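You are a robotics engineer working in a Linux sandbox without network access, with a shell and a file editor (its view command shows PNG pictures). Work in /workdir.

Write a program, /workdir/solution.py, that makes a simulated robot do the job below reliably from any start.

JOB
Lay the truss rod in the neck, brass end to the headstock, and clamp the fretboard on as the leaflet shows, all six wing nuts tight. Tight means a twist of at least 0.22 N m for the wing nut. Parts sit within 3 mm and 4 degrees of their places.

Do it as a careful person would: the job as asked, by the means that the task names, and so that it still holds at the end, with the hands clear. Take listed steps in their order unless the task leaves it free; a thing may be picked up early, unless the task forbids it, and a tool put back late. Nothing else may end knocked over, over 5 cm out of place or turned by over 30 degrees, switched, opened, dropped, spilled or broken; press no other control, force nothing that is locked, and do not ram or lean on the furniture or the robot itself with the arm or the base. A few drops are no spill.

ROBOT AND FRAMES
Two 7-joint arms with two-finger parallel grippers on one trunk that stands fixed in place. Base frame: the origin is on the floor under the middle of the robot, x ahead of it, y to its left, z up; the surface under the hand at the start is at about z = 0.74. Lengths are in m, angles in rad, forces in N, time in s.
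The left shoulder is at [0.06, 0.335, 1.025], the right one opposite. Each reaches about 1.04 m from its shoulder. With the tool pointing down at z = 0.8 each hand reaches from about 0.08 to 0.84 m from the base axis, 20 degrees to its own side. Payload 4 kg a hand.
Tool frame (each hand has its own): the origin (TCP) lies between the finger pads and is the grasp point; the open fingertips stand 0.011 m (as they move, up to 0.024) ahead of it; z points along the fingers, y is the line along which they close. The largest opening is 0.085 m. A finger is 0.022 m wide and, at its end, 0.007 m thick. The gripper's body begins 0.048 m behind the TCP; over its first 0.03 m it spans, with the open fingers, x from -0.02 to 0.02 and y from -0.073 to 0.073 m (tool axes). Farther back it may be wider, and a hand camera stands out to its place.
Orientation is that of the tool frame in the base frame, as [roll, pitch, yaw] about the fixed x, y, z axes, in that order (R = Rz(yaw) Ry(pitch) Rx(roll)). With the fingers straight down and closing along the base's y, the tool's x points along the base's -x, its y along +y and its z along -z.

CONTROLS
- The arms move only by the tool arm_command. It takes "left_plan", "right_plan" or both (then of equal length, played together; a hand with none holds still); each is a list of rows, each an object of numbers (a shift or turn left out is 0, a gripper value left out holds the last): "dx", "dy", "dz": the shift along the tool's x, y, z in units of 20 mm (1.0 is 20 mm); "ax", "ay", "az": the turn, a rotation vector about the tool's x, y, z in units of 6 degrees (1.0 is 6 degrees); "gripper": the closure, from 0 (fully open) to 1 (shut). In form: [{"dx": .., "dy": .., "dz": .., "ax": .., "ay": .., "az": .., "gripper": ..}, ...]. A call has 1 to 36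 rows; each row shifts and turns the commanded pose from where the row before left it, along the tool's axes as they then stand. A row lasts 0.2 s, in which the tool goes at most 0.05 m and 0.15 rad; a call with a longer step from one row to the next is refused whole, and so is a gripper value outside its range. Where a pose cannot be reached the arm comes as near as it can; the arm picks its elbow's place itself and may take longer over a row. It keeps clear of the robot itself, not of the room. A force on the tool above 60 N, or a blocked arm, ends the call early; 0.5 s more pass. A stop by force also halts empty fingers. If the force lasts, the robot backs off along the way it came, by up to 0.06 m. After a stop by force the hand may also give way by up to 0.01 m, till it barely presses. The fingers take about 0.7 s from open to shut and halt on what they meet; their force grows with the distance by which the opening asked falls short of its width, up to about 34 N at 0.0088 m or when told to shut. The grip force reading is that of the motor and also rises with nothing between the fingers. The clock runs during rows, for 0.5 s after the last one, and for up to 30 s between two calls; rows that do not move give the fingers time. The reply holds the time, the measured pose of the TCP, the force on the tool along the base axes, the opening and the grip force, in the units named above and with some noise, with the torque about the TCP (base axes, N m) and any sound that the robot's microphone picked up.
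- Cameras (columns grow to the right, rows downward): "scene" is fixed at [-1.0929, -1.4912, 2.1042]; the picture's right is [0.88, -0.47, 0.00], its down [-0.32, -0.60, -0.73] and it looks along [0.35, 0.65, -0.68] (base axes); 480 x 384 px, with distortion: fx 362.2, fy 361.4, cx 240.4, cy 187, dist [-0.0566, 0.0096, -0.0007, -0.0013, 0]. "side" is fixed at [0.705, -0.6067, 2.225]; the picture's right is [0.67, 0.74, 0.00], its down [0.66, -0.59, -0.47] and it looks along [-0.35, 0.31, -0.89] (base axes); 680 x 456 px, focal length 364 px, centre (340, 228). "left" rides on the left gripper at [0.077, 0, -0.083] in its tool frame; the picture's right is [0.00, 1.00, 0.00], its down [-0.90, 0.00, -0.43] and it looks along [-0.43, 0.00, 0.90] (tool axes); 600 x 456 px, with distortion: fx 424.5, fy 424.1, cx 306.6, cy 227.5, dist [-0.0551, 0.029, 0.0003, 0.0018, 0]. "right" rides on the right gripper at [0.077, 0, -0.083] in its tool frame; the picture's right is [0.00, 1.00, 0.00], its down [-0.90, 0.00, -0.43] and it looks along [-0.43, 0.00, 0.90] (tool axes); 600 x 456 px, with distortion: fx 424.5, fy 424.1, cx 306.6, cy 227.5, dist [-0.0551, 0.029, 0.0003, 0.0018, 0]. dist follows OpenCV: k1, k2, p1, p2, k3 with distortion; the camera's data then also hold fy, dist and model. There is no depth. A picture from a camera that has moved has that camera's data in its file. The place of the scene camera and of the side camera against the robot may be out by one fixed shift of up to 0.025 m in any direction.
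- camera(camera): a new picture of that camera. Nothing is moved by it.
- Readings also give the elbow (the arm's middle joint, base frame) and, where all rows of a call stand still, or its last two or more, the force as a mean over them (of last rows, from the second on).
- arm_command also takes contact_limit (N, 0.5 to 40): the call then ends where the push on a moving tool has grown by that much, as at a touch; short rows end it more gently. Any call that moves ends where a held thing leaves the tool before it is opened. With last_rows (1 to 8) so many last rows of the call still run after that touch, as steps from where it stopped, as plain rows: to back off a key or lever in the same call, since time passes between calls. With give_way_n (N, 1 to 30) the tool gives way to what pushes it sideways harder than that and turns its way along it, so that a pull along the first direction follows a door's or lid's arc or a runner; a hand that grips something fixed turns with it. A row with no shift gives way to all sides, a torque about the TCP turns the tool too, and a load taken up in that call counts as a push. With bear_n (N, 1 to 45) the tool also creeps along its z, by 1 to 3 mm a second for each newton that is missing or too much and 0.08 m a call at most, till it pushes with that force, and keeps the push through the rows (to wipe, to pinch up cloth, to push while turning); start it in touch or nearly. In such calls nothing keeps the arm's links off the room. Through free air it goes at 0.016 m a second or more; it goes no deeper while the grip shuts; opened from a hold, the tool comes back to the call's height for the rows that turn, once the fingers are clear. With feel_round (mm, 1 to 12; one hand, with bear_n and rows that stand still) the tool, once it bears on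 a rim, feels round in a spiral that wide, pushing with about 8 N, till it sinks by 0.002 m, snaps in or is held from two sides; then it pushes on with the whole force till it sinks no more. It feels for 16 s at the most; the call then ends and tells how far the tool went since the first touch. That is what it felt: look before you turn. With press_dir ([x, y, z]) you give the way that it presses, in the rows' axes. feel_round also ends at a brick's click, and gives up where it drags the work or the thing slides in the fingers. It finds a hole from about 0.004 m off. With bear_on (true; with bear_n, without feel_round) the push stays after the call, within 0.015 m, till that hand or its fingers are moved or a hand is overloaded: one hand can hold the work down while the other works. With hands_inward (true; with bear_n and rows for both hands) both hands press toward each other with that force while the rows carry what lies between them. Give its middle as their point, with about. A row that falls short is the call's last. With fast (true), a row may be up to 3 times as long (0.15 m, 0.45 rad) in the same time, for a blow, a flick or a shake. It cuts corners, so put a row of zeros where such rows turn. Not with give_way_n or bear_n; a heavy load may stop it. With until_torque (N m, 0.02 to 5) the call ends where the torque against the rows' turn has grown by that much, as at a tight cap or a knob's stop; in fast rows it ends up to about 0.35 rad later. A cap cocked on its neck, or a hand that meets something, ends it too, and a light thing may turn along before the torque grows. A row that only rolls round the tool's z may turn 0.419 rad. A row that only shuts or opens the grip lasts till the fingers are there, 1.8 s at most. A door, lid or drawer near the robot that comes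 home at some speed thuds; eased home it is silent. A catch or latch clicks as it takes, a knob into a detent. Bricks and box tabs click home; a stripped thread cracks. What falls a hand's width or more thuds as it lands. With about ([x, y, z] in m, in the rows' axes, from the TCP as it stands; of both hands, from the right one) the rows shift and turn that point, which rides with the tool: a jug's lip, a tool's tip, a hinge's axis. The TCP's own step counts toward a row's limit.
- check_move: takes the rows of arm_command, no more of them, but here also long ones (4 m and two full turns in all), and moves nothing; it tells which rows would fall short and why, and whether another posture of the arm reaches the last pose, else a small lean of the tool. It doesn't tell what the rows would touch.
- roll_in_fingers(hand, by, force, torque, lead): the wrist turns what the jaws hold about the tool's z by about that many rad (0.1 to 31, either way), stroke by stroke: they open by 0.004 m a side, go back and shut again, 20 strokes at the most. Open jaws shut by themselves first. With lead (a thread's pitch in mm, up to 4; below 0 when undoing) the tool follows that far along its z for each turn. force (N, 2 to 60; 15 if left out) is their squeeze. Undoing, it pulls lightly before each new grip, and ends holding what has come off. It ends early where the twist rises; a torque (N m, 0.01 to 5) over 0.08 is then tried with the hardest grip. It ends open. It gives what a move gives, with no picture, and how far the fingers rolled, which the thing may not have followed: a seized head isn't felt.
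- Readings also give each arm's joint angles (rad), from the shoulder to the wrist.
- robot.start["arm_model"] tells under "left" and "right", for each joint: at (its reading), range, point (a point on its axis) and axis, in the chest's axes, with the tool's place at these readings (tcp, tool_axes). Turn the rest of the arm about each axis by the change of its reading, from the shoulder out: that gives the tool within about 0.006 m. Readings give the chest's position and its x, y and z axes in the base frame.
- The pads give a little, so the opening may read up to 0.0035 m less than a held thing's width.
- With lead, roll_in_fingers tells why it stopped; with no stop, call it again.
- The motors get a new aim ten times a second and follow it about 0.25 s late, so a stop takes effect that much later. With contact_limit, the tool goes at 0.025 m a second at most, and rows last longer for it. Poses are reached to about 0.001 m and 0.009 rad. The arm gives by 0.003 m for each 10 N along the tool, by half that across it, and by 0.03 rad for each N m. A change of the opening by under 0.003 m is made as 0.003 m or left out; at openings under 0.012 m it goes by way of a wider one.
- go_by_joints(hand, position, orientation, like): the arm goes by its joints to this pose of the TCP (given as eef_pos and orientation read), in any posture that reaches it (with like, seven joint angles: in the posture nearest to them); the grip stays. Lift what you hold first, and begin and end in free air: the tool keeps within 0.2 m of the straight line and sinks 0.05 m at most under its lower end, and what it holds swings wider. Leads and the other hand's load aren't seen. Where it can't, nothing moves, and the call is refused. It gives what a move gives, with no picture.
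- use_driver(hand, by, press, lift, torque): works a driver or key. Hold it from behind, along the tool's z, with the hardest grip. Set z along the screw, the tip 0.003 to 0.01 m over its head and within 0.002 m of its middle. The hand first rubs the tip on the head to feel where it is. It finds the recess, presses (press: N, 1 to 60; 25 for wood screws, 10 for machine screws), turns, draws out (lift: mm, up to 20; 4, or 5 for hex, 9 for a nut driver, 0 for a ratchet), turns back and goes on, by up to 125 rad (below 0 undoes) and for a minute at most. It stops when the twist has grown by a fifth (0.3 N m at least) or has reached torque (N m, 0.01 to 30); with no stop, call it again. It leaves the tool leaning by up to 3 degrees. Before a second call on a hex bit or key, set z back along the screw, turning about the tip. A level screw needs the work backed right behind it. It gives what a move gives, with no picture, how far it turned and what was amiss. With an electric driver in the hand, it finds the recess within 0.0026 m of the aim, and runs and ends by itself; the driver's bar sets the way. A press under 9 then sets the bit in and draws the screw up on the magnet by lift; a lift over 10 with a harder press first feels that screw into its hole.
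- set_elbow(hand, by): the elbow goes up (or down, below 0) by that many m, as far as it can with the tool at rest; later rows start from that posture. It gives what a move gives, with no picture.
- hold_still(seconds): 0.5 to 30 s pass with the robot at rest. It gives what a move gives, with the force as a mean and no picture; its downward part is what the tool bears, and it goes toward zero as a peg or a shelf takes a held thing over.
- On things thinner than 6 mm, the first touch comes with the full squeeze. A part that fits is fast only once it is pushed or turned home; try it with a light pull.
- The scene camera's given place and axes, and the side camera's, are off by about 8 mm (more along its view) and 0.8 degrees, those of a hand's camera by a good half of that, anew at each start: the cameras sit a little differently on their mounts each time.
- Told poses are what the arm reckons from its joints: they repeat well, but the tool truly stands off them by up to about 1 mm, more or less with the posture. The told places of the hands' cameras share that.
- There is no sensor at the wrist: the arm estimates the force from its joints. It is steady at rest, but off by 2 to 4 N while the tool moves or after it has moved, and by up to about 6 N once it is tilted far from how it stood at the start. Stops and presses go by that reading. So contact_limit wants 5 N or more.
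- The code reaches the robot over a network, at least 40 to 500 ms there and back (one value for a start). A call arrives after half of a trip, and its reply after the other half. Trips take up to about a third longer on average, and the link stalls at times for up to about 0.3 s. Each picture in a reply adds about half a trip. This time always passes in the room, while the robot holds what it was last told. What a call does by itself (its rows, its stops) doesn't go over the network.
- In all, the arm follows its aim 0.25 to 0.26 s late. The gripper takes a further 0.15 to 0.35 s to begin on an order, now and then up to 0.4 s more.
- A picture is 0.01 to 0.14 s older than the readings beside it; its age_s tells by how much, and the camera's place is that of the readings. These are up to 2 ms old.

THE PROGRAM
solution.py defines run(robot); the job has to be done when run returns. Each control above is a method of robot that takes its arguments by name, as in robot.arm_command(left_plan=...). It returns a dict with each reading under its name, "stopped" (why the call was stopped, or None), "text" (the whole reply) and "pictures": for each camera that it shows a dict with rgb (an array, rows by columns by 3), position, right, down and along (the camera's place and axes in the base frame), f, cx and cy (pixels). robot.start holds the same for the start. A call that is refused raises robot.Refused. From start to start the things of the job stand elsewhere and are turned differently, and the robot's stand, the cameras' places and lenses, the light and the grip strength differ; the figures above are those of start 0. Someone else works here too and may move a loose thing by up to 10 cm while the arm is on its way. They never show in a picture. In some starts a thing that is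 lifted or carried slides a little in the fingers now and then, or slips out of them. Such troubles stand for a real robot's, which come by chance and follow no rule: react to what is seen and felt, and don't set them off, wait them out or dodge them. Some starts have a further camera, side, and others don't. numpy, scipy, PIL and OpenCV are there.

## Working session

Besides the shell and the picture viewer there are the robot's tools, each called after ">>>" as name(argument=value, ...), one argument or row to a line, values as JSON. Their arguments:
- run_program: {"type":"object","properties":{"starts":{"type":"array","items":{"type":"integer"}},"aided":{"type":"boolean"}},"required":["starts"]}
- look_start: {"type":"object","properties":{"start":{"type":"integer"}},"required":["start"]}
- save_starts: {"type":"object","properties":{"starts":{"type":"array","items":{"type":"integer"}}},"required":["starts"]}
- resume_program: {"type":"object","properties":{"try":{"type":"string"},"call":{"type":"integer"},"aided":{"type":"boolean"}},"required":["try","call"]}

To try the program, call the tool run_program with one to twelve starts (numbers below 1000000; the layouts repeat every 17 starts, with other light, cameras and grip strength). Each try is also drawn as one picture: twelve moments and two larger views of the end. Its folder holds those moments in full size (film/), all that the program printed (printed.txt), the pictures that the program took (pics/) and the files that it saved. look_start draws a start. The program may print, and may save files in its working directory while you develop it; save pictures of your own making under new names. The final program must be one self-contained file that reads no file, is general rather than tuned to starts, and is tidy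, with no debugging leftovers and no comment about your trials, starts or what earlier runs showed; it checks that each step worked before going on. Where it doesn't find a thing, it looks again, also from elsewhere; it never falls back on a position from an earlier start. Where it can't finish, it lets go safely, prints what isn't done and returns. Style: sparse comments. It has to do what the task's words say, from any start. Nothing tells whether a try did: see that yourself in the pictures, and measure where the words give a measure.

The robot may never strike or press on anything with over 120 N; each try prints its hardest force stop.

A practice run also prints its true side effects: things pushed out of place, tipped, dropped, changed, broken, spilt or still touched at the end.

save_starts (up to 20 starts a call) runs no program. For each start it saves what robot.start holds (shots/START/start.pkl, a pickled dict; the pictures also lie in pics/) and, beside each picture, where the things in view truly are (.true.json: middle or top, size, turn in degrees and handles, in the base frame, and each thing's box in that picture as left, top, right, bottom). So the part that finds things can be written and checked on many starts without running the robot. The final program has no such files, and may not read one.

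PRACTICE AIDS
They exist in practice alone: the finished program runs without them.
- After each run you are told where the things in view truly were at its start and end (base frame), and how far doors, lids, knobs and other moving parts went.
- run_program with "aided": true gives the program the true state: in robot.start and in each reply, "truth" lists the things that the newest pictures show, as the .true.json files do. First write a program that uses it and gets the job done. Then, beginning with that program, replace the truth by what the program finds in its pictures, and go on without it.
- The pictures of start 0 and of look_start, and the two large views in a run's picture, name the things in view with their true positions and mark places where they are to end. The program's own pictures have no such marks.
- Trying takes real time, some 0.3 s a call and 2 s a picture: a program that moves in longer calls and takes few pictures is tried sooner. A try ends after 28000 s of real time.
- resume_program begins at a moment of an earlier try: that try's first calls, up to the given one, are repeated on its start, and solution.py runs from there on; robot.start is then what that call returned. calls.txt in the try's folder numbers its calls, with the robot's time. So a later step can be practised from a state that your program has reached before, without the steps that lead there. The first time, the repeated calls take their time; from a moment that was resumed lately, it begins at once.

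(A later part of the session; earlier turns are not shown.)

```bash
cd /workdir && cat src/e_arm.py && cat src/h_job.py
```

```text
# ---------------------------------------------------------------- the arms

UPPER_ARM, FOREARM, WRIST = 420.8, 314.3, 309.5
OPEN = 85.0
PLAIN_POSTURE = [0, 0.15, 0, 1.9, 0, 0.25, 0]


def hand_axes(camera_side, lean=0.0, toward=None):
    """Fingers down with the camera on the side of that heading, then leaning toward that or another heading."""
    toward = camera_side if toward is None else toward
    return rot(np.array([np.sin(toward), -np.cos(toward), 0]) * lean) @ rot(Z * (camera_side + np.pi)) @ DOWN


def lean_of(pose):
    return angle_between(pose[:3, 2], -Z)


def straightened(pose):
    return frame(pose[:3, 3], swing(pose[:3, 2], -Z) @ pose[:3, :3])


class Arm:
    """One arm with its hand and camera. Told poses are the robot's own reckoning, all others are calibrated."""

    def __init__(self, cell, name):
        self.cell, self.name = cell, name
        self.side = 1 if name == "left" else -1
        self.shoulder = np.array([60.0, 335 * self.side, 1025])
        self.base, self.mount = np.eye(4), MOUNT
        self.bench_colour = np.float32([165, 146, 117])
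        self.told_aim, self.moves = self.told, 0
        self.adrift = False  # feeling round may leave the robot's own aim some mm from the tool
        self.load, self.in_hand, self.origin = None, None, None
        self.asked = None

    def reading(self, what):
        return np.array(self.cell.readings[f"{self.name}_{what}"], float)

    @property
    def told(self):
        axes = Rotation.from_euler("xyz", self.reading("orientation")).as_matrix()
        return frame(self.reading("eef_pos") * 1000, axes)

    @property
    def tool(self):
        return self.base @ self.told

    @property
    def aim(self):
        return self.base @ self.told_aim

    @property
    def opening(self):
        return float(self.reading("width")) * 1000

    @property
    def torque(self):
        return self.reading("ft_torque")[2]

    @property
    def boxes(self):
        return [box.placed(self.tool) for box in finger_boxes(self.opening) + HAND_BODY]

    @property
    def contorted(self):
        """Whether shoulder or wrist has swung round into a posture in which it soon meets its stop."""
        joints = self.reading("joint angles")
        return np.abs(joints[0:5:2]).max() > 2 or joints[5] < -0.6

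    def clouds(self, opening):
        """Points on the hand and on what it holds."""
        return hand_clouds(round(opening)) + ([carry(self.in_hand, self.load.part.cloud)] if self.load else [])

    def bearing(self, point):
        return np.arctan2(*(point - self.shoulder)[1::-1])

    def level_heading(self, pose):
        return heading(straightened(pose))

    def twist(self, pose):
        """About where the last joint stands in this pose."""
        return wrap(-self.side * (self.level_heading(pose) - self.bearing(pose[:3, 3] - WRIST * pose[:3, 2])))

    def stretch(self, pose):
        return norm(pose[:3, 3] - WRIST * pose[:3, 2] - self.shoulder)

    def reaches(self, pose, slack=0.0):
        """With a slack of 1 right up to the joints' ends."""
        wrist = pose[:3, 3] - WRIST * pose[:3, 2]
        span = norm(wrist - self.shoulder)
        if not 290 - 30 * slack < span < 724 + 9 * slack or wrist[0] < 190 - 50 * slack or wrist[2] < 850 - 20 * slack:
            return False
        if abs(self.twist(pose)) > 2.75 + 0.4 * slack:
            return False
        along = unit(wrist - self.shoulder)
        part = (UPPER_ARM ** 2 - FOREARM ** 2 + span ** 2) / (2 * span)
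        elbow = self.shoulder + along * part + unit(Z - along * along[2]) * np.sqrt(max(UPPER_ARM ** 2 - part ** 2, 0))
        # Where the upper arm stands upright, the shoulder may swing round.
        forward = (elbow - self.shoulder) @ unit(along * (1, 1, 0))
        return forward > 70 - 50 * slack and angle_between(wrist - elbow, pose[:3, 2]) < 1.9 + 0.12 * slack

    def raised(self, pose, z):
        """The pose at that height or above, drawn in or out as far as the arm's reach demands."""
        pose = shifted(pose, Z * max(0, z - pose[2, 3]))
        inward = unit((self.shoulder - pose[:3, 3] + WRIST * pose[:3, 2]) * (1, 1, 0))
        options = [shifted(pose, inward * far) for far in sorted(range(-100, 200, 10), key=abs)]
        return next((option for option in options if self.reaches(option, 0.6)), pose)

    def strain(self, pose):
        stretch = self.stretch(pose)
        return 0.06 * self.twist(pose) ** 2 + max(stretch - 680, 0) / 100 + max(400 - stretch, 0) / 200 + stretch / 2000

    def rows(self, poses):
        steps = [inv(before) @ pose for before, pose in zip([self.aim, *poses], poses)]
        names = "dx", "dy", "dz", "ax", "ay", "az"
        return [dict(zip(names, np.r_[step[:3, 3] / 20, rotvec(step) / (6 * DEG)].tolist())) for step in steps]

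    def can_follow(self, poses):
        some = poses[::-int(np.ceil(len(poses) / 36))][::-1]
        self.cell.call("check_move", **{f"{self.name}_plan": self.rows(some)})
        return "short" not in self.cell.readings["text"]

    def play(self, poses, opening=None, **options):
        """Send poses as rows. Returns why the motion ended early, or None."""
        for first in range(0, len(poses), 36):
            some = poses[first:first + 36]
            rows = self.rows(some)
            for row, asked in zip(rows, np.broadcast_to(opening, len(poses))[first:]):
                if asked is not None and asked != self.asked:
                    self.asked, row["gripper"] = asked, float(1 - asked / OPEN)
            stopped = self.cell.call("arm_command", **{f"{self.name}_plan": rows}, **options)
            self.told_aim = inv(self.base) @ some[-1]
            if self.load:
                self.load.pose = self.tool @ self.in_hand
            lag = difference(self.told, self.told_aim)
            pressed = "bear_n" in options
            if not (stopped or pressed or self.adrift) and (norm(lag[:3]) > 8 or norm(lag[3:]) > 4 * DEG):
                stopped = "the arm fell short"
            if stopped or pressed:
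                self.told_aim, self.moves, self.asked = self.told, 0, None
                self.adrift = not stopped and "feel_round" in options
            if stopped and self.load and "left the tool" in stopped:
                name, self.load = self.load.part.name, None
                raise Trouble(f"the {name} slipped out of the fingers")
            if stopped:
                return stopped
        return None

    def line(self, start, goal, step=40.0, turn=0.13):
        """Poses along a straight, eased way. The hand turns the way round that its last joint allows."""
        twist = self.twist(start)
        if np.array_equal(start, self.aim):
            joint = self.reading("joint angles")[6]
            twist = joint + wrap(twist - joint) if abs(twist) > 2.4 else twist
        bearings = [self.bearing(pose[:3, 3] - WRIST * pose[:3, 2]) for pose in (start, goal)]
        first = self.level_heading(start)
        spin = wrap(bearings[1] - bearings[0]) - self.side * (self.twist(goal) - twist)
        leans = [rotvec(swing(-Z, pose[:3, 2])) for pose in (start, goal)]
        rows = max(norm(goal[:3, 3] - start[:3, 3]) / step, (abs(spin) + norm(leans[1] - leans[0])) / turn)
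        pace = np.ones(max(int(np.ceil(rows)), 1))
        pace = np.r_[0.5, pace, 0.5] if rows > 1.5 else pace
        return [frame(start[:3, 3] + (goal[:3, 3] - start[:3, 3]) * s,
                      rot(leans[0] + (leans[1] - leans[0]) * s) @ hand_axes(first + spin * s))
                for s in np.cumsum(pace) / pace.sum()]

    def route(self, goals, **pace):
        poses = [self.aim]
        for goal in goals:
            poses += self.line(poses[-1], goal, **pace)
        return poses[1:]

    def move(self, *goals, opening=None, **pace):
        """Through free air."""
        stopped = self.play(self.route(goals, **pace), opening)
        if stopped:
            raise Trouble(f"the {self.name} hand was stopped on its way: {stopped}")
        self.moves += 1
        trust = 1 if self.adrift else 1 / min(self.moves + 1, 7)
        self.told_aim, self.adrift = nudged(self.told_aim, difference(self.told, self.told_aim) * trust), False

    def take_posture(self, pose, joints):
        told = inv(self.base) @ pose
        self.cell.call("go_by_joints", hand=self.name, position=(told[:3, 3] / 1000).tolist(),
                       orientation=Rotation.from_matrix(told[:3, :3]).as_euler("xyz").tolist(), like=joints)
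        self.told_aim, self.moves = self.told, 0

    def square_up(self, goal):
        """The motors turn the hand in steps: try aims near the goal till one leaves it true about the vertical."""
        for k in range(8):
            if abs(difference(self.tool, goal)[5]) < 0.1 * DEG:
                break
            turn = np.array([np.cos(2.4 * k), np.sin(2.4 * k), 0.5 * np.cos(1.5 * k)]) * 0.35 * DEG
            self.play([nudged(goal, np.r_[0, 0, 0, turn])] * 2)

    def slide(self, shifts, **options):
        """Through these shifts from where the tool is aimed."""
        return self.play([shifted(self.aim, shift) for shift in shifts], **options)

    def turning(self, angle, pace=0.39, centre=None):
        """Poses that turn the hand clockwise, as seen from above, about its own z or a parallel line through centre."""
        count = int(np.ceil(abs(angle) / pace))
        pivot = self.aim if centre is None else frame(centre, self.aim[:3, :3])
        return [pivot @ flat(0, 0, 0, angle * (k + 1) / count) @ inv(pivot) @ self.aim for k in range(count)]

    def jaws(self, opening):
        self.play([self.aim] * 2, opening)

    def feel(self, way, limit=6.0, step=1.0):
        """Go that way until something is touched. Returns how far the tool went."""
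        start, count = self.tool[:3, 3], int(np.ceil(norm(way) / step))
        self.slide([way * (k + 1) / count for k in range(count)], contact_limit=limit)
        return (self.tool[:3, 3] - start) @ unit(way)

    def feel_round(self, width, force=8.0):
        """Bear down and feel for a hole. Returns how far the tool sank."""
        start = self.tool[2, 3]
        self.play([self.aim] * 2, bear_n=force, feel_round=width, press_dir=(-self.aim[2, :3]).tolist())
        return start - self.tool[2, 3]

    def look(self):
        self.cell.call("hold_still", seconds=0.5)
        return View(self, self.cell.picture(self.name))

    def view_poses(self, target, distance, twists, slants):
        """Poses in reach from which the camera looks at target; a slant of 0 is straight down."""
        target = np.asarray(target, float)
        for slant, twist in itertools.product(slants, twists):
            axes = hand_axes(self.bearing(target) - self.side * twist, 25.5 * DEG - slant)
            pose = frame(target - axes @ (MOUNT[:3, 3] + MOUNT[:3, 2] * distance), axes)
            if self.reaches(pose):
                yield pose


# ---------------------------------------------------------------- the job

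# A nut counts as tight at this twist (N m; the reading is rough), or where its wings pry the jaws this far open.
TIGHT, PRIED = 0.7, 17.6


class Job(Handler):
    def __init__(self, robot):
        super().__init__(robot)
        self.tried, self.offered = [], None

    def on_neck(self, x, y, z, pitch=0.0, yaw=0.0):
        return self.jig @ frame((x, y, z), rot(Z * yaw) @ rot(Y * pitch))

    def choose(self, part, place):
        """The loose part that lies nearest to a place, of those that have been tried least often."""
        def rank(thing):
            tries = sum(kind is part and norm(thing.middle - spot) < 20 for kind, spot in self.tried)
            return tries, part is PIN and thing.vague and not thing.taken, norm(thing.middle - place)

        thing = min(self.loose(part), key=rank, default=None)
        if thing is None:
            raise Trouble(f"no loose {part.name} is to be seen")
        self.tried.append((part, thing.middle))
        return thing

    def fetch(self, part, goals, height, drop=1.5):
        """Take a part and hold it at that height over the goal that suits best. The fingers stop short by drop."""
        goals = [shifted(self.jig @ goal, Z * drop) for goal in goals]
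        thing = self.choose(part, goals[0][:3, 3])
        plan = self.prepare(thing, lambda: self.plan(thing, goals))
        self.take(thing, plan)
        goal = shifted(plan.goal, -Z * drop)
        self.offered = thing, goal
        self.travel(plan.arm, shifted(goal, Z * height) @ inv(plan.arm.in_hand))
        return plan.arm, goal

    def put(self, part, goals, entry, drop=1.5):
        """Put a part onto its pins or into its hole, which it meets at the height entry over its goal."""
        arm, goal = self.fetch(part, goals, entry + 10, drop)
        for again in range(3):
            self.measure(arm, again)
            if self.lower(arm, goal, entry):
                return self.leave(arm, goal)
            arm.move(shifted(goal, Z * (entry + 10)) @ inv(arm.in_hand), step=5)
        raise Trouble(f"the {part.name} does not go down")

    def leave(self, arm, goal):
        thing = arm.load
        self.let_go(arm)
        if not self.seated(thing, goal, 0.6):
            raise Trouble(f"the {thing.part.name} does not lie in its place")

    def seated(self, thing, goal, slant):
        """Look from the side whether a thing lies in its place."""
        part, point, expected = thing.part, goal[:3, 3], goal
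        lay, thing.pose = thing.pose, goal
        distance, across = (380, self.jig[:3, 0]) if part.long else (200, 0 * X)
        views = self.inspect(self.nearest(point), point, distance, (slant,), [thing], across)
        studs = [box.placed(self.jig) for box in STUD_BOXES]
        if part.long:
            # From this far the whole picture may be off by a few mm.
            marks, place = (NECK, self.jig) if part is ROD else (part.edges, goal)
            found = search(views, marks, place, (6, 2, 0, 0, 0, 0), studs, self.jig)
            expected = refine(views, marks, found, (2, 1, 0, 0, 0, 0.002), studs, (3, 2))[0] @ inv(place) @ goal
        hidden = studs + [box.placed(shifted(self.jig, -Z * 3.5)) for box in JIG_BOXES]
        pose, share = refine(views, part.edges, expected, (1, 0.5, 3, 0.002, 0.01, 0.003), hidden)
        off = carry(pose, part.cloud) - carry(expected, part.cloud)
        seen = share > (0.7 if part in (FRETBOARD, CAUL) else 0.4)  # what lies under these has much the same outline
        thing.fitted = seen and norm(off[:, :2]).max() < 3 and -5 < off[:, 2].min() and off[:, 2].max() < 3
        thing.pose = goal if thing.fitted else lay
        if len(self.fitted(PIN)) == 2:
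            self.things = [other for other in self.things if other not in self.loose(PIN)]
        return thing.fitted

    def lay_rod(self):
        arm, goal = self.fetch(ROD, [frame(X * np.mean(CHANNEL[:2]))], 24, 9)
        self.measure(arm)

        def tool(x, z, pitch):
            return self.on_neck(CHANNEL[0] + x, 0, z, -pitch * DEG) @ frame((212.5, 0, 9)) @ inv(arm.in_hand)

        arm.move(tool(5, 3, 1.5), step=5)
        arm.square_up(tool(5, 3, 1.5))
        along, across = self.jig[:3, :2].T
        arm.slide([across * y - Z * z for y, z in ((0, 2), (0, 4), (1, 5), (0, 5), (-1, 5), (-1, 6), (0, 6), (0, 7))])
        arm.slide([-along * x for x in (2, 4, 5, 6)])
        arm.play([shifted(tool(-0.5, -4, pitch), across * y)
                  for pitch, y in zip(np.linspace(1.4, 0.2, 12), itertools.cycle((0, 0.8, 0, -0.8)))], contact_limit=10)
        arm.feel(-Z * 2.5)
        self.leave(arm, goal)

    def start_nut(self, stud):
        """Stand a nut up, put it on a stud and turn it till it has taken the thread."""
        top = carry(self.jig, stud)
        arm, nut = self.nearest(top), self.choose(NUT, top)
        goals = [self.on_neck(*stud, yaw=yaw * DEG) for yaw in range(0, 360, 30)]
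        plan = self.prepare(nut, lambda: tilt_of(nut.pose) < 0.1 and self.plan(nut, goals, [BY_HUB], [arm], DEG))
        self.take(nut, plan)
        axes = hand_axes(arm.bearing(top) + 2.55)
        tool = frame(top - axes @ arm.in_hand[:3, 3], axes)
        self.travel(arm, shifted(tool, Z * 15))
        if self.measure(arm) > 2.5:
            raise Trouble("a wing nut has slid in the fingers")
        self.clear_for(arm)
        arm.move(frame(top + Z * 3 - axes @ arm.in_hand[:3, 3], axes), step=5)
        arm.feel(-Z * 9, 8)
        if nut.pose[2, 3] - top[2] > -2:
            arm.feel_round(2)
        first = heading(arm.tool)
        arm.play(arm.turning(5.1, 0.3, nut.pose[:3, 3]), bear_n=6)
        height, turned = nut.pose[2, 3], (first - heading(arm.tool)) % (2 * np.pi)
        arm.slide([Z * z for z in (1, 2, 3, 4, 4)])
        if nut.pose[2, 3] > height + 2:
            raise Trouble("a wing nut does not take the thread")
        arm.slide([-Z * 2.5] * 2)
        arm.load, nut.fitted = None, True
        nut.pose = flat(*top[:2], top[2] - LEAD_IN - PITCH * turned / (2 * np.pi), heading(nut.pose))
        return nut

    def nut_on(self, stud):
        return next((nut for nut in self.fitted(NUT) if norm(nut.middle - carry(self.jig, stud)) < 25), None)

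    def fit_on_stud(self, views, nut):
        seat = self.jig[2, 3] + BAR_TOP
        starts = [flat(*nut.pose[:2, 3], seat + z, yaw * DEG) for z in (1, 4, 7) for yaw in range(0, 180, 12)]
        return best(refine(views, NUT_EDGES, start, (1, 1, 2, 0, 0, 0.1)) for start in starts)

    def review(self, nut):
        """Look whether a nut is still on its stud, and how it stands there."""
        views = self.inspect(self.nearest(nut.middle), nut.middle, 180, (0, 0.6), [nut])
        pose, share = self.fit_on_stud(views, nut)
        if share > 0.5:
            nut.pose = find_wings(views, pose)
        elif views:
            self.things.remove(nut)

    def stroke(self, nut, pace):
        """Take a nut on its stud by the hub and turn it by up to half a turn. Returns whether it is tight."""
        arm, seat = self.nearest(nut.middle), self.jig[2, 3] + BAR_TOP
        bearing = arm.bearing(nut.middle)
        ahead = 1.0 + wrap(heading(nut.pose) - bearing - 1.0, np.pi)
        tool = frame(carry(nut.pose, Z * (2.5 + fingertip(BY_HUB.width))), hand_axes(bearing + ahead))
        if norm(arm.aim[:3, 3] - tool[:3, 3]) > 6:
            self.clear_for(arm)
            self.travel(arm, shifted(tool, Z * 25), opening=50)
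            arm.move(tool, step=8)
        poses = [arm.aim, *arm.turning(-arm.side * (arm.twist(arm.aim) - arm.twist(tool))), tool]
        arm.play([*poses, tool], [50] * len(poses) + [0])
        if not 12 < arm.opening < 30:
            self.release(nut)
            self.review(nut)
            raise Trouble("the jaws do not get hold of a wing nut on its stud")
        idle = max(arm.torque, 0)

        def turned():
            return wrap(heading(tool) - heading(arm.tool) - 2) + 2

        def tight():
            return arm.torque > idle + TIGHT or arm.opening > PRIED

        if not tight() and arm.play(arm.turning(min(np.pi, ahead + 2.4), pace), until_torque=0.5):
            for _ in range(12):
                if tight() or turned() > ahead + 2.5:
                    break
                arm.play(arm.turning(0.045))
        height = max(nut.pose[2, 3] - PITCH * turned() / (2 * np.pi), seat)
        nut.pose = flat(*nut.pose[:2, 3], height, heading(arm.tool) + 0.47 * tight())
        return tight()

    def release(self, nut):
        arm = self.nearest(nut.middle)
        arm.jaws(50)
        arm.move(shifted(arm.aim, Z * 25))

    def run_down(self, stud):
        """Screw a nut down till it is just clear of its bar, so that the bar stays level."""
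        nut = self.nut_on(stud) or self.start_nut(stud)
        for _ in range(14):
            if nut.pose[2, 3] < self.jig[2, 3] + BAR_TOP + PITCH or self.stroke(nut, 0.39):
                break
        self.release(nut)

    def tighten(self, stud):
        if not self.nut_on(stud):
            self.run_down(stud)
        nut = self.nut_on(stud)
        tight = any(self.stroke(nut, 0.09) for _ in range(12))
        self.release(nut)
        if not tight:
            raise Trouble("a wing nut does not get tight")

    def check_clamp(self):
        """Look the clamp over. A nut that is not plainly seen on its stud is tried again by hand."""
        middle = carry(self.jig, Z * BAR_TOP)
        views = self.inspect(self.nearest(middle), middle, 350, skip=self.things)
        for stud in STUDS:
            nut = self.nut_on(stud)
            if not nut or self.fit_on_stud(views, nut)[1] < 0.65:
                self.tighten(stud)

    def steps(self):
        step = functools.partial

        def places(point, yaws):
            return [flat(*point, yaw * DEG) for yaw in yaws]

        yield "finding the jig and the parts", self.set_up
        yield "laying the truss rod", self.lay_rod
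        for hole in PIN_HOLES:
            upright = places(hole + Z * PIN_TOP, range(0, 360, 15))
            goals = [goal @ end for goal in upright for end in (np.eye(4), PIN_FLIP)]
            yield "setting the locating pins", step(self.put, PIN, goals, 30 - PIN_TOP, 3.5)
        yield "laying the fretboard", step(self.put, FRETBOARD, places(Z * 6, [0]), PIN_TOP, 8)
        yield "laying the caul", step(self.put, CAUL, places(Z * 30, [0, 180]), PIN_TOP - 6)
        for x in STUDS[::2, 0]:
            yield "laying the clamp bars", step(self.put, BAR, places((x, 0, BAR_TOP), [90, -90]), STUD_TOP - 30)
        for stud in STUDS:
            yield "screwing on the wing nuts", step(self.run_down, stud)
        for stud in STUDS[[3, 2, 1, 0, 5, 4, 3, 2, 1, 0]]:
            yield "tightening the wing nuts", step(self.tighten, stud)
        yield "checking the clamp", self.check_clamp

    def recover(self):
        """Empty the hands and look again. Returns whether the part that was let go last lies in its place after all."""
        offered, self.offered = not (self.left.load or self.right.load) and self.offered, None
        for arm in self.arms:
            self.unload(arm)
        if offered and self.seated(*offered, 0.3):
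            return True
        if self.bench:
            self.take_stock(self.survey())
        return False

    def attempt(self, step, tries=12):
        """Returns whether the step got done."""
        self.offered = None
        for again in range(tries):
            try:
                if not (again and self.recover()):
                    step()
                return True
            except SETBACKS as trouble:
                print(f"Setback: {trouble}.")
        return False

    def withdraw(self):
        for arm in self.arms:
            with contextlib.suppress(*SETBACKS):
                self.unload(arm)
            with contextlib.suppress(*SETBACKS):
                if arm.load:
                    arm.feel(Z * (self.level - arm.tool[2, 3]), 8, 4)
                    self.let_go(arm)
                self.park(arm)


def run(robot):
    job = Job(robot)
    steps = list(job.steps())
    while steps and job.attempt(steps[0][1]):
        steps.pop(0)
    job.withdraw()
    print(f"Not done: {', '.join(dict.fromkeys(name for name, _ in steps))}." if steps else "Done.")
```

```bash
cd /workdir && cat src/c_parts.py && cat dev/t121.py dev/x14.py dev/go.py dev/rec.py dev/ed.py
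```

```text
# ---------------------------------------------------------------- the parts
# A part's frame lies in the middle of its top face, with x along it (toward the headstock) and z up.

NECK_TOP = 47.5
PIN_HOLES = np.array([(-195.0, 12, 0), (195, -12, 0)])
CHANNEL = (-203.6, 222.8, 3.6)
PIN_TOP, BAR_TOP, STUD_TOP = 19.5, 42.0, 53.5
PITCH, LEAD_IN = 1.25, 3.6
STUDS = np.array([(x, y, STUD_TOP) for x in (-150, 0, 150) for y in (47, -47)], float)
TAPER = [(-235, -28.3), (235, -21), (235, 21), (-235, 28.3)]

NECK = join(polygon(rectangle(*CHANNEL)[::-1], 0, DARKER, 5),
            *(line((x, -2.2, 0), (x, 2.2, 0), Z, X * s, DARKER, 1) for x, s in ((CHANNEL[0], 1), (CHANNEL[1], -1))),
            *(ring(hole, 2.8, DARKER, hole=True, count=24) for hole in PIN_HOLES),
            pick(*(lambda e: (e, e.point[:, 0] < 234))(polygon(TAPER, 0, LESS_RED, 8, outline=True))))

FINGERS = join(*(part for s in (-1, 1) for part in (
    line((11, s * 43.9, -24), (11, s * 43.9, 4), X, -s * Y, DARKER, 2),
    line((11, s * 49, -24), (11, s * 49, -3), X, s * Y, DARKER, 2),
    line((11, s * 44.8, -26.4), (11, s * 48.2, -26.4), X, -Z, DARKER, 0.7),
    line((10, s * 43.5, 8.7), (10, s * 48, 8.7), X, Z, -DARKER, 0.7),
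    line((-5, s * 42.5, 10.8), (5, s * 42.5, 10.8), -s * Y, Z, -DARKER, 1.5),
    line((-11, s * 42.5, -18), (-11, s * 42.5, 4), -s * Y, -X, -DARKER, 2))))

JIG_BOXES = [Box((-254.5, -66, -NECK_TOP), (426, 66, -22)), Box((-235, -28, -22), (0, 28, 0)),
             Box((0, -24.6, -22), (235, 24.6, 0)), Box((235, -39, -22), (417, 39, 0))]
STUD_BOXES = [Box(stud - (4, 4, 76), stud + (4, 4, 0)) for stud in STUDS]
LEAFLET_BOXES = [Box((-214, -6, 0), (214, 3, 305), frame(axes=rot(X * 30 * DEG))),
                 Box((-212, -195, 0), (212, 0, 2)), Box((-214, -195, 0), (214, -135, 265))]
REST_BOXES = [Box((-152, -35, -23), (152, 35, -14)), *(Box((x - 7, -33, -14), (x + 7, 33, -6)) for x in (-130, 130))]


def block(corners, height, colour, step):
    """The outline of a prism."""
    return join(polygon(corners, 0, colour, step, outline=True), polygon(corners, -height, colour, step, -Z, True))


def rod_edges(eye):
    across = unit((eye + Z * 4.5) * (0, 1, 1))
    parts = []
    for out in (np.cross(X, across), np.cross(across, X)):
        rim = np.sign(out) * (0, 1, 2.5) + out * 2 - Z * 4.5
        parts.append(line(rim - X * 196, rim + X * 186, across, out, LESS_BLUE, 5))
    ends = ((-212.3, ANY, False), (-199.8, LESS_BLUE, False), (190.3, LESS_BLUE, False), (212.3, LESS_YELLOW, True))
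    return join(*parts, *(line((x, -1.6, 0), (x, 1.6, 0), Z, X * np.sign(x), colour, 0.5, outline)
                          for x, colour, outline in ends))


def pin_edges(eye):
    ends = ((0, Z), (-30, -Z))
    return join(flanks(eye, -Z * 28.5, 27, 2.5, LESS_YELLOW, 1.0),
                *(ring(Z * z - face * depth, radius, LESS_YELLOW, face=face, outline=True)
                  for z, face in ends for depth, radius in ((0, 1.8), (1, 2.5))))


DOTS = [(x, 0) for x in (149.7, 89.6, 36.1, -11.6, -125.5, -155.6, -182.2)] + [(-73.5, 10), (-73.5, -10)]
FRETBOARD_EDGES = join(block(TAPER, 6, ANY, 12), *(ring((x, y, 0), 3.1, DARKER) for x, y in DOTS),
                       *(ring(hole, 2.9, ANY, hole=True) for hole in PIN_HOLES))
CAUL_EDGES = join(polygon(rectangle(-220, 220, 25), 0, DARKER),
                  *(ring(hole, 3.2, DARKER, hole=True, count=24) for hole in PIN_HOLES))
BAR_EDGES = join(block(rectangle(-62, 62, 12.4), 11.5, LESS_RED, 3),
                 *(ring((x, 0, 0), 4.85, DARKER, hole=True, count=24) for x in (-47, 47)))
BOARD_EDGES = join(block(rectangle(-85, 85, 70), 9, LESS_RED, 6),
                   polygon([(-45, -60), (45, -60), (45, -36), (-45, -36)], 12, DARKER, 3))
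BOARD_PINS = np.array([(-28.0, -48, 32), (28, -48, 32)])

# The wing nut's frame lies in the middle of its underside, with x along the wings.
WING = np.array([(8.5, 2.4), (11.5, 3.4), (19.3, 12.3), (19.3, 17.8), (16.3, 20.7), (12.6, 20.3), (6.6, 10)])
WING_HALF, HUB, BORE, HUB_TOP = 1.6, 8.3, 4.15, 10.0
HUB_FACES = ((0, -Z), (HUB_TOP, Z))
NUT_EDGES = join(
    *(line((s * a[0], t * WING_HALF, a[1]), (s * b[0], t * WING_HALF, b[1]), t * Y,
           unit((s * (b - a)[1], 0, (a - b)[0])), ANY, 1.5)
      for a, b in zip(WING, WING[1:]) for s in (-1, 1) for t in (-1, 1)),
    *(ring(Z * z, radius, ANY, radius == BORE, 32, face) for z, face in HUB_FACES for radius in (BORE, HUB)),
    *(edges_at(e.point, e.along, e.beyond, e.face, ANY, True)
      for e in (ring(Z * z, HUB, ANY, False, 32, face) for z, face in HUB_FACES)))


def nut_surface(step=1.6):
    """Evenly spread points on a wing nut, and their normals."""
    spots = []
    for a, b in itertools.product(np.arange(-19.6, 21, step), repeat=2):
        if BORE < np.hypot(a, b) < HUB:
            spots += [(a, b, z, *face) for z, face in HUB_FACES]
        if cv2.pointPolygonTest(np.float32(WING), (abs(a), b), False) > 0 and (abs(a) > HUB or b > HUB_TOP):
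            spots += [(a, s * WING_HALF, b, *(s * Y)) for s in (-1, 1)]
    for angle, z in itertools.product(np.arange(0, 2 * np.pi, step / HUB), np.arange(step / 2, HUB_TOP, step)):
        out = rot(Z * angle) @ X
        spots.append((*(out * HUB + Z * z), *out))
    for (a, b), s, y in itertools.product(zip(WING, WING[1:]), (-1, 1), (-step / 2, step / 2)):
        out = unit(b - a)[::-1] * (1, -1)
        spots += [(s * x, y, z, s * out[0], 0, out[1]) for x, z in np.linspace(a, b, round(norm(b - a) / step) + 1)[1:]]
    return np.hsplit(np.array(spots, np.float32), 2)


NUT_POINTS, NUT_NORMALS = nut_surface()


class Pinch(NamedTuple):
    """Where the jaws may take a part."""
    point: tuple
    axis: np.ndarray       # the line along which they close
    width: float
    depths: tuple          # how far below that line the fingertips may reach
    cost: float = 0
    skews: tuple = (0,)    # degrees by which the hand may be turned against it; the jaws pull the part straight
    slope: float = 0.6     # how steep the line may be
    grazes: bool = False   # whether the fingertips have to graze the bench
    play: float = 5        # by how much less than the width the jaws may stand open on the part
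    shifts: tuple = (0,)   # how far the fingers may be set off sideways


def both_ways(degrees):
    return np.unique([degrees, np.negative(degrees)]) * DEG


class Part:
    """A kind of thing: how it looks, the room it takes up and how it may be held."""

    def __init__(self, name, edges, boxes, pinches=(), leans=(0,), rolls=(0,), spare=12.0, cloud=None, proof=0.45):
        self.name, self.edges, self.boxes, self.pinches, self.spare = name, edges, boxes, pinches, spare
        self.proof = proof  # the share of its edges that must agree with a picture
        self.leans, self.rolls = both_ways(leans), both_ways(rolls)
        self.cloud = np.concatenate([box.surface(5) for box in boxes]) if cloud is None else cloud
        self.long = np.ptp(self.cloud[:, 0]) > 300

    def apart(self, pose, other):
        return norm(carry(pose, self.cloud) - carry(other, self.cloud)).max()


ROD = Part("truss rod", rod_edges, [Box((-212.5, -3, -9), (212.5, 3, 0))],
           [*(Pinch((x, 0, -4), Y, 6, (3.2, 2.3), abs(x) / 40) for x in (0, -15, 15)),
            *(Pinch((x, 0, -2), Y, 6, (2.3,), 2 + abs(x) / 40) for x in (-80, -40, 0, 40, 80))],
           leans=(0, 10), rolls=(0, 4, 8, 12), proof=0.7)
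BRASS_END = Box((189, -3, -9), (213, 3, 0))

FRETBOARD = Part("fretboard", FRETBOARD_EDGES,
                 [Box((-235, -27, -6), (0, 27, 0)), Box((0, -23.5, -6), (235, 23.5, 0))],
                 [Pinch((x, 0, -2), Y, 49.3 - 0.031 * x, (10, 7, 3), abs(x + 25) / 40) for x in (-25, 22)],
                 leans=(0, 10, 20), spare=10)

CAUL = Part("caul", CAUL_EDGES, [Box((-220, -25, -24), (220, 25, 0))],
            [Pinch((x, 0, -10), Y, 50, (12, 6)) for x in (-22, 22)], leans=(0, 10, 20, 30), spare=10)

BAR = Part("clamp bar", BAR_EDGES, [Box((-62, -12.5, -12), (62, 12.5, 0))],
           [Pinch((x, 0, -3), Y, 25, (7.3, 6.3, 5), abs(x) / 40, (0, 15, 30, 45, 55)) for x in (0, -18, 18)],
           leans=range(0, 51, 10), rolls=(0, 5))

PIN = Part("pin", pin_edges, [Box((-2.5, -2.5, -30), (2.5, 2.5, 0))],
           [*(Pinch((0, 0, -5), rot(Z * a * DEG) @ Y, 5, (10,), shifts=(0, -8, 8)) for a in range(0, 180, 15)),
            Pinch((0, 0, -15), Z, 30, (2.5,), 0.5, (0, 10), grazes=True, shifts=(0, -4, 4, -8, 8, -10, 10)),
            *(Pinch((0, 0, z), Y, 5, (2.5,), grazes=True) for z in (-3.5, -26.5, -15))],
           leans=range(0, 49, 8), proof=0.55)
PIN_FLIP, PIN_LYING = frame(-Z * 30, rot(Y * np.pi)), frame(X * 15, rot(Y * np.pi / 2))
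PIN_RANGE = 70  # how far from a place a fallen pin is looked for

BOARD = Part("nut board", BOARD_EDGES,
             [Box((-85, -70, -9), (85, 70, 0)), Box((-45, -60, 0), (45, -36, 12)),
              *(Box((x - 3, y - 3, 0), (x + 3, y + 3, 12)) for x in (-57.5, 0, 57.5) for y in (2, 46))])

BY_HUB = Pinch((0, 0, 7), Y, 17, (5.5, 4.5), 0, (0, 12))
BY_TIPS = [Pinch((0, 0, 13.5), X, 39, (7.2, 5, 3), slope=0.18),
           *(Pinch((0, 0, 13), rot(Z * roll * DEG) @ X, 37.5, (7.1, 6.6), 0.3, slope=0.17, grazes=True)
             for roll in (-20, 20))]
BY_ENDS = Pinch((0, 0, 10), Z, 18, (7.2, 5, 3), 0, (0, 12), play=10.5)
NUT = Part("wing nut", NUT_EDGES,
           [Box((-7.5, -7.5, 0), (7.5, 7.5, 10)), Box((-19.5, -1.6, 9), (19.5, 1.6, 21)),
            Box((-14, -1.6, 3), (14, 1.6, 9))],
           [BY_HUB, *BY_TIPS, BY_ENDS], leans=(0, 10, 20, 30, 36, 45, 54), rolls=(0, 8), cloud=NUT_POINTS[::3])


class Thing:
    """A part on the bench. It is vague while only its rough place is known, and fitted once it is built in."""

    def __init__(self, part, pose, vague=False):
        self.part, self.pose, self.vague = part, pose, vague
        self.taken = self.fitted = False

    @property
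    def boxes(self):
        if self.vague:
            return [Box((-21, -21, -11), (21, 21, 15), frame(self.middle))]
        return [box.placed(self.pose) for box in self.part.boxes]

    @property
    def middle(self):
        return carry(self.pose, self.part.cloud.mean(0))
from pv import *
import base64
src=open('/workdir/dev/rec.py').read()
exec(src[src.index('def _parts'):src.index('def truth')].replace("globals().values()","vars(sol).values()"))
CALLS=[0]
def restore_file(f):
    global STATE
    STATE=base64.b64encode(open(f,'rb').read()); return restore(Job,FakeRobot())
def set_pose(arm,T,opening,joints=None):
    told=inv(arm.base)@T
    arm.cell.readings[arm.name+'_eef_pos']=told[:3,3]/1000; arm.cell.readings[arm.name+'_orientation']=Rotation.from_matrix(told[:3,:3]).as_euler('xyz')
    arm.cell.readings[arm.name+'_width']=opening/1000; arm.told_aim=arm.told
    if joints is not None: arm.cell.readings[arm.name+'_joint angles']=joints
if __name__=='__main__':
    j=restore_file('/workdir/runs/077_start134/ck_07.pkl'); arm=j.right
    A=np.array([[0.434, 0.739, 0.515, 925.555], [0.478, -0.674, 0.564, -299.728], [0.764, 0.002, -0.646, 807.909], [0.0, 0.0, 0.0, 1.0]])
    B=np.array([[0.64, 0.001, 0.768, 544.702], [0.003, -1.0, -0.001, 155.354], [0.768, 0.003, -0.64, 879.269], [0.0, 0.0, 0.0, 1.0]])
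    for T in (A,B): T[:3,:3]=rot(rotvec(T))
    set_pose(arm,A,24.9,[-0.3,1.49,-0.72,0.37,-0.1,0.93,1.25]); set_pose(j.left,frame((430,560,990),hand_axes(.5)),85)
    bar=j.loose(BAR)[0]; bar.pose=flat(938,-286,791.5,48*DEG); arm.load=bar; arm.in_hand=inv(A)@bar.pose
    ob,cl=j.obstacles(arm),arm.clouds(24.9)
    print('gaps',ob.gap(cl,A),ob.gap(cl,B),[Obstacles([b]).gap(cl,A).round(1) if Obstacles([b]).gap(cl,A)<25 else '-' for b in j.fixtures[:5]], j.fixtures[1].corners()[0])
    w=j.way(arm,B); print([p[:3,3].round() for p in w])
    for p in arm.route(w):
        print(p[:3,3].round(),'head %.0f'%(arm.level_heading(p)/DEG),[[round(Obstacles([b]).gap([c],p,80)) for c in cl] for b in (j.leaflet[0],j.leaflet[2])])
_way=Cell.way
def _way2(self,arm,goal,opening=0):
    r=_way(self,arm,goal,opening)
    ob,cl=self.obstacles(arm),arm.clouds(max(arm.opening,opening))
    a,b=ob.gap(cl,arm.aim),ob.gap(cl,goal)
    if r:
        L=Obstacles(self.leaflet) if self.leaflet else None
        g=min(L.gap(cl,p,60) for p in arm.route(r,step=8,turn=.05)) if L else 99
        if min(a,b)<8 or g<30: print('   [%d] way %s n=%d gaps start %.1f goal %.1f leaflet %.1f from %s to %s'%(CALLS[0],arm.name,len(r),a,b,g,arm.aim[:3,3].round(),goal[:3,3].round()))
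    return r
Cell.way=_way2
LAST=globals().get('LAST',99)
def run(robot):
    import traceback
    try:
        job=restore(Job,robot) if STATE else Job(robot)
        steps=list(job.steps())[getattr(job,'step_no',-1)+1:LAST+1]
        while steps and job.attempt(steps[0][1]): steps.pop(0)
        job.withdraw()
        print('END t=%.0f calls %d'%(job.readings['t'],CALLS[0]), 'NOT DONE %d'%len(steps) if steps else 'done')
    except Exception as e:
        print(traceback.format_exc()); print('STOPPED crash',repr(e))
import pickle,base64,time as _time
np.set_printoptions(precision=2,suppress=True,linewidth=200)
import builtins as _b
say=_b.print; SAID=[0]
def print(*a,**k):
    with open('log.txt','a') as f: _b.print(*a,file=f)
    SAID[0]+=str(a[0]).startswith(('Setback','>'))
    if str(a[0]).startswith(('STOPPED','END')) or SAID[0]<16 and str(a[0]).startswith(('Setback','>')): say(*[str(x)[:110] for x in a],'[%d]'%CALLS[0])
def dump(name,views,**kw):
    pickle.dump(dict(views=[dict({k:x for k,x in v.__dict__.items() if k not in('arm','rgb')},png=cv2.imencode('.png',v.rgb)[1],arm=v.arm.name) for v in views],
      arms={v.arm.name:dict(base=v.arm.base,mount=v.arm.mount,bench_colour=v.arm.bench_colour) for v in views},**kw),open(name+'.pkl','wb'))
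CHECK_COUNTS=1; CALLS=[0]; CELL=[None]; PICS=[]
_call,_look,_init=Cell.call,Arm.look,Cell.__init__
def _count(self,control,**a):
    CALLS[0]+=1; r=_call(self,control,**a)
    if r and not (('until_torque' in a or a.get('contact_limit',99)<10) and ('as much as was asked' in str(r) or 'amount asked' in str(r))): print('   [%d] stopped: %s'%(CALLS[0],str(r)[:130]))
    text=self.readings['text']
    if control=='check_move':
        CALLS[0]+=CHECK_COUNTS-1
        if 'short' in text: print('   [%d] vetoed: %s'%(CALLS[0],text[:5]+text[text.find('('):][:100]))
    elif 'sound' in text or 'thud' in text or 'crack' in text: print('>  SOUND',[l[:100] for l in text.split('\n') if 'sound' in l or 'thud' in l or 'crack' in l])
    return r
def _seen(self):
    CALLS[0]+=1; v=_look(self); v.call=CALLS[0]
    dump('v%04d'%CALLS[0],[v],jig=self.cell.jig,things=[(t.part.name,t.pose,t.fitted) for t in self.cell.things],loads={a.name:(a.load.part.name,a.in_hand,a.tool,a.opening) for a in self.cell.arms if a.load})
    return v
Cell.call,Arm.look=_count,_seen
PARTS={p.name:p for p in globals().values() if isinstance(p,Part)} if False else None
def _parts(): return {p.name:p for p in list(globals().values()) if isinstance(p,Part)}
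def _enc(x):
    if isinstance(x,Box): return ('#box',x.half,x.pose)
    if isinstance(x,Thing): return ('#thing',dict(x.__dict__,part=x.part.name))
    if isinstance(x,list): return [_enc(y) for y in x]
    return x
def _dec(x):
    if isinstance(x,list): return [_dec(y) for y in x]
    if isinstance(x,tuple) and len(x) and isinstance(x[0],str):
        if x[0]=='#box': return Box(-x[1],x[1],x[2])
        if x[0]=='#thing':
            t=Thing(_parts()[x[1]['part']],None); t.__dict__.update(dict(x[1],part=t.part)); return t
    return x
def checkpoint(c,name):
    c.call('hold_still',seconds=0.5)
    d=dict(cell={k:_enc(v) for k,v in c.__dict__.items() if k not in('robot','readings','left','right','arms','report','surveys','offered','tried')},calls=CALLS[0],
      arms={a.name:dict({k:v for k,v in a.__dict__.items() if k not in('cell','load')},load=c.things.index(a.load) if a.load else None) for a in c.arms})
    pickle.dump(d,open('ck_%s.pkl'%name,'wb'))
def restore(cls,robot):
    d=pickle.loads(base64.b64decode(STATE)); c=cls.__new__(cls); c.robot=robot; c.readings=dict(robot.start); c.report=''
    c.__dict__.update({k:_dec(v) for k,v in d['cell'].items()}); CALLS[0]=d['calls']
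    for n,a in d['arms'].items():
        arm=Arm.__new__(Arm); arm.moves=3; arm.adrift=False; arm.asked=None; arm.__dict__.update(a); arm.cell=c; arm.load=None if a['load'] is None else c.things[a['load']]; setattr(c,n,arm)
    if len(c.leaflet)==2:
        base=c.leaflet[1].pose@inv(frame((0,-147.5,50))); c.leaflet=[b.placed(base) for b in LEAFLET_BOXES]; c.fixtures[2:4]=c.leaflet
    c.tried=[]; c.missed=[]; c.board_shift=np.zeros(3); c.offered=None; c.surveys=itertools.cycle(SURVEYS[::-1])
    c.arms=(c.left,c.right); return c
def truth(c,word):
    return [(np.round(np.array(t['centre'])*1000).tolist(),t['yaw'],t['tilt'],t['foot_top_z']) for t in c.readings.get('truth',[]) if word in t['name']]
def desc(p): return '%s yaw %.1f tilt %.1f'%(p[:3,3],heading(p)/DEG,tilt_of(p)/DEG)
_take=Handler.take
def _take2(self,thing,plan):
    g=plan.grip; tg=plan.goal@inv(g.in_hand)
    print('  [%d] take %s %s %s: width %.0f%s open %.0f lean %.0f twist %.1f stretch %.0f cost %.1f -> goal tilt %.0f lean %.0f twist %.1f'%(CALLS[0],thing.part.name,desc(thing.pose),plan.arm.name,g.pinch.width,'' if any(g.pinch is q for q in thing.part.pinches) else ' ROUGH',g.opening,lean_of(g.pose)/DEG,plan.arm.twist(g.pose),plan.arm.stretch(g.pose),plan.cost,tilt_of(plan.goal)/DEG,lean_of(tg)/DEG,plan.arm.twist(tg)),flush=True)
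    _take(self,thing,plan); print('     got width %.1f'%plan.arm.opening)
Handler.take=_take2
Arm.force=property(lambda s:s.reading('ft_force'))
VERBOSE=globals().get('VERBOSE',0)
_play=Arm.play
def _play2(self,poses,opening=None,**o):
    r=_play(self,poses,opening,**o)
    if r=='the arm fell short' or VERBOSE>0:
        print('   [%d] %s rows %d %s -> %s lean %.0f miss %s joints %s F %s'%(CALLS[0],self.name,len(poses),o,self.tool[:3,3],lean_of(self.tool)/DEG,difference(self.tool,poses[-1])*[1,1,1,57,57,57],self.reading('joint angles'),self.force))
    return r
Arm.play=_play2
_attempt=Job.attempt
def _attempt2(self,step,*a,**k):
    name=getattr(step,'func',step).__name__; self.step_no=getattr(self,'step_no',-1)
    if name not in('tighten','set_up','check_clamp') or self.step_no==14: checkpoint(self,'%02d'%self.step_no)
    print('## step',self.step_no,name,'call',CALLS[0],'t=%.0f'%self.readings['t'],flush=True)
    def step2():
        try: step()
        except (ValueError,IndexError,cv2.error):
            import traceback; print(traceback.format_exc()); raise
    r=_attempt(self,step2,*a,**k); self.step_no+=1; return r
Job.attempt=_attempt2
def wrap_method(cls,name,after,before=lambda *a,**k:None):
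    f=getattr(cls,name)
    @functools.wraps(f)
    def g(self,*a,**k):
        b=before(self,*a,**k); r=f(self,*a,**k); after(self,b,r,*a,**k); return r
    setattr(cls,name,g)
LASTFIT=[None]
def _keep(name):
    f=globals()[name]
    def g(*a,**k):
        LASTFIT[0]=f(*a,**k); return LASTFIT[0]
    globals()[name]=g
for _n in('refine','fit_nut','fit_askew','fit_pin'): _keep(_n)
_D=[1,1,1,57,57,57]
wrap_method(Arm,'feel_round',lambda s,b,r,*a,**k:print('   [%d] felt round: moved %s'%(CALLS[0],s.tool[:3,3]-b)),lambda s,*a,**k:s.tool[:3,3])
wrap_method(Cell,'unwind',lambda s,b,r,arm:print('   [%d] unwound %s %s -> %s at %s'%(CALLS[0],arm.name,b,arm.reading('joint angles'),arm.tool[:3,3].round())),lambda s,arm:arm.reading('joint angles'))
wrap_method(Cell,'take_stock',lambda s,b,r,v:print('   [%d] stock'%CALLS[0],' '.join('%s(%.0f,%.0f,%.0f)'%(t.part.name.split()[-1][:4],*t.middle) for t in s.things if not t.fitted)))
wrap_method(Handler,'locate',lambda s,b,r,t:(not r or LASTFIT[0][1]<.7 or norm(t.middle-b)>8) and print('   [%d] locate %s %s share %.2f at %s moved %.1f'%(CALLS[0],t.part.name,r,LASTFIT[0][1],t.middle.round(),norm(t.middle-b))),lambda s,t:t.middle)
wrap_method(Handler,'fit_load',lambda s,b,r,arm,v:print('   [%d] in hand, %d views: share %.2f slid %.1f %s'%(CALLS[0],len(v),r[1],arm.load.part.apart(r[0],arm.load.pose),(difference(inv(arm.tool)@r[0],arm.in_hand)*_D).round(1))))
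wrap_method(Handler,'lower',lambda s,b,r,arm,goal,e:print('   [%d] lowered %s: off %s F %s'%(CALLS[0],r,(arm.load.pose-goal)[:3,3].round(1),arm.force)))
wrap_method(Job,'seated',lambda s,b,r,t,goal,sl:print('   [%d] seated %s %s share %.2f off %.1f %s'%(CALLS[0],t.part.name,r,LASTFIT[0][1],t.part.apart(LASTFIT[0][0],goal),(difference(LASTFIT[0][0],goal)*_D).round(1))))
wrap_method(Job,'stroke',lambda s,b,r,nut,pace:(r or pace<.3) and print('   [%d] stroke: tight %s turned %.2f T %.2f opening %.1f height %.1f'%(CALLS[0],r,(b-nut.pose[2,3])/PITCH*6.28,s.nearest(nut.middle).reading('ft_torque')[2],s.nearest(nut.middle).opening,nut.pose[2,3]-s.jig[2,3]-BAR_TOP)),lambda s,nut,pace:nut.pose[2,3])
wrap_method(Handler,'push_clear',lambda s,b,r,t:print('> push %s %s from %s to %s'%(t.part.name,r,b.round(),t.middle.round())),lambda s,t:t.middle)
wrap_method(Handler,'drag',lambda s,b,r,t,k=None:print('> drag %s %s from %s to %s'%(t.part.name,r,b.round(),t.middle.round())),lambda s,t,k=None:t.middle)
wrap_method(Job,'review',lambda s,b,r,n:print('> review nut: kept %s %s share %.2f'%(n in s.things,desc(n.pose),LASTFIT[0][1])))

wrap_method(Arm,'feel',lambda s,b,r,way,*a,**k:k.get('step')==0.5 and print('     grazed after %.1f F %s'%(r,s.force)))

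wrap_method(Job,'fit_on_stud',lambda s,b,r,v,n:print('   [%d] on stud: share %.2f z %.1f'%(CALLS[0],r[1],r[0][2,3]-s.jig[2,3]-BAR_TOP)))
def sub(p,*pairs):
    s=open(p).read()
    for a,b in zip(pairs[::2],pairs[1::2]):
        assert s.count(a)==1,(p,a,s.count(a)); s=s.replace(a,b)
    open(p,'w').write(s)
def cut(p,a,b,new):
    s=open(p).read(); i=s.index(a); j=len(s) if b is None else s.index(b,i); open(p,'w').write(s[:i]+new+s[j:])
```

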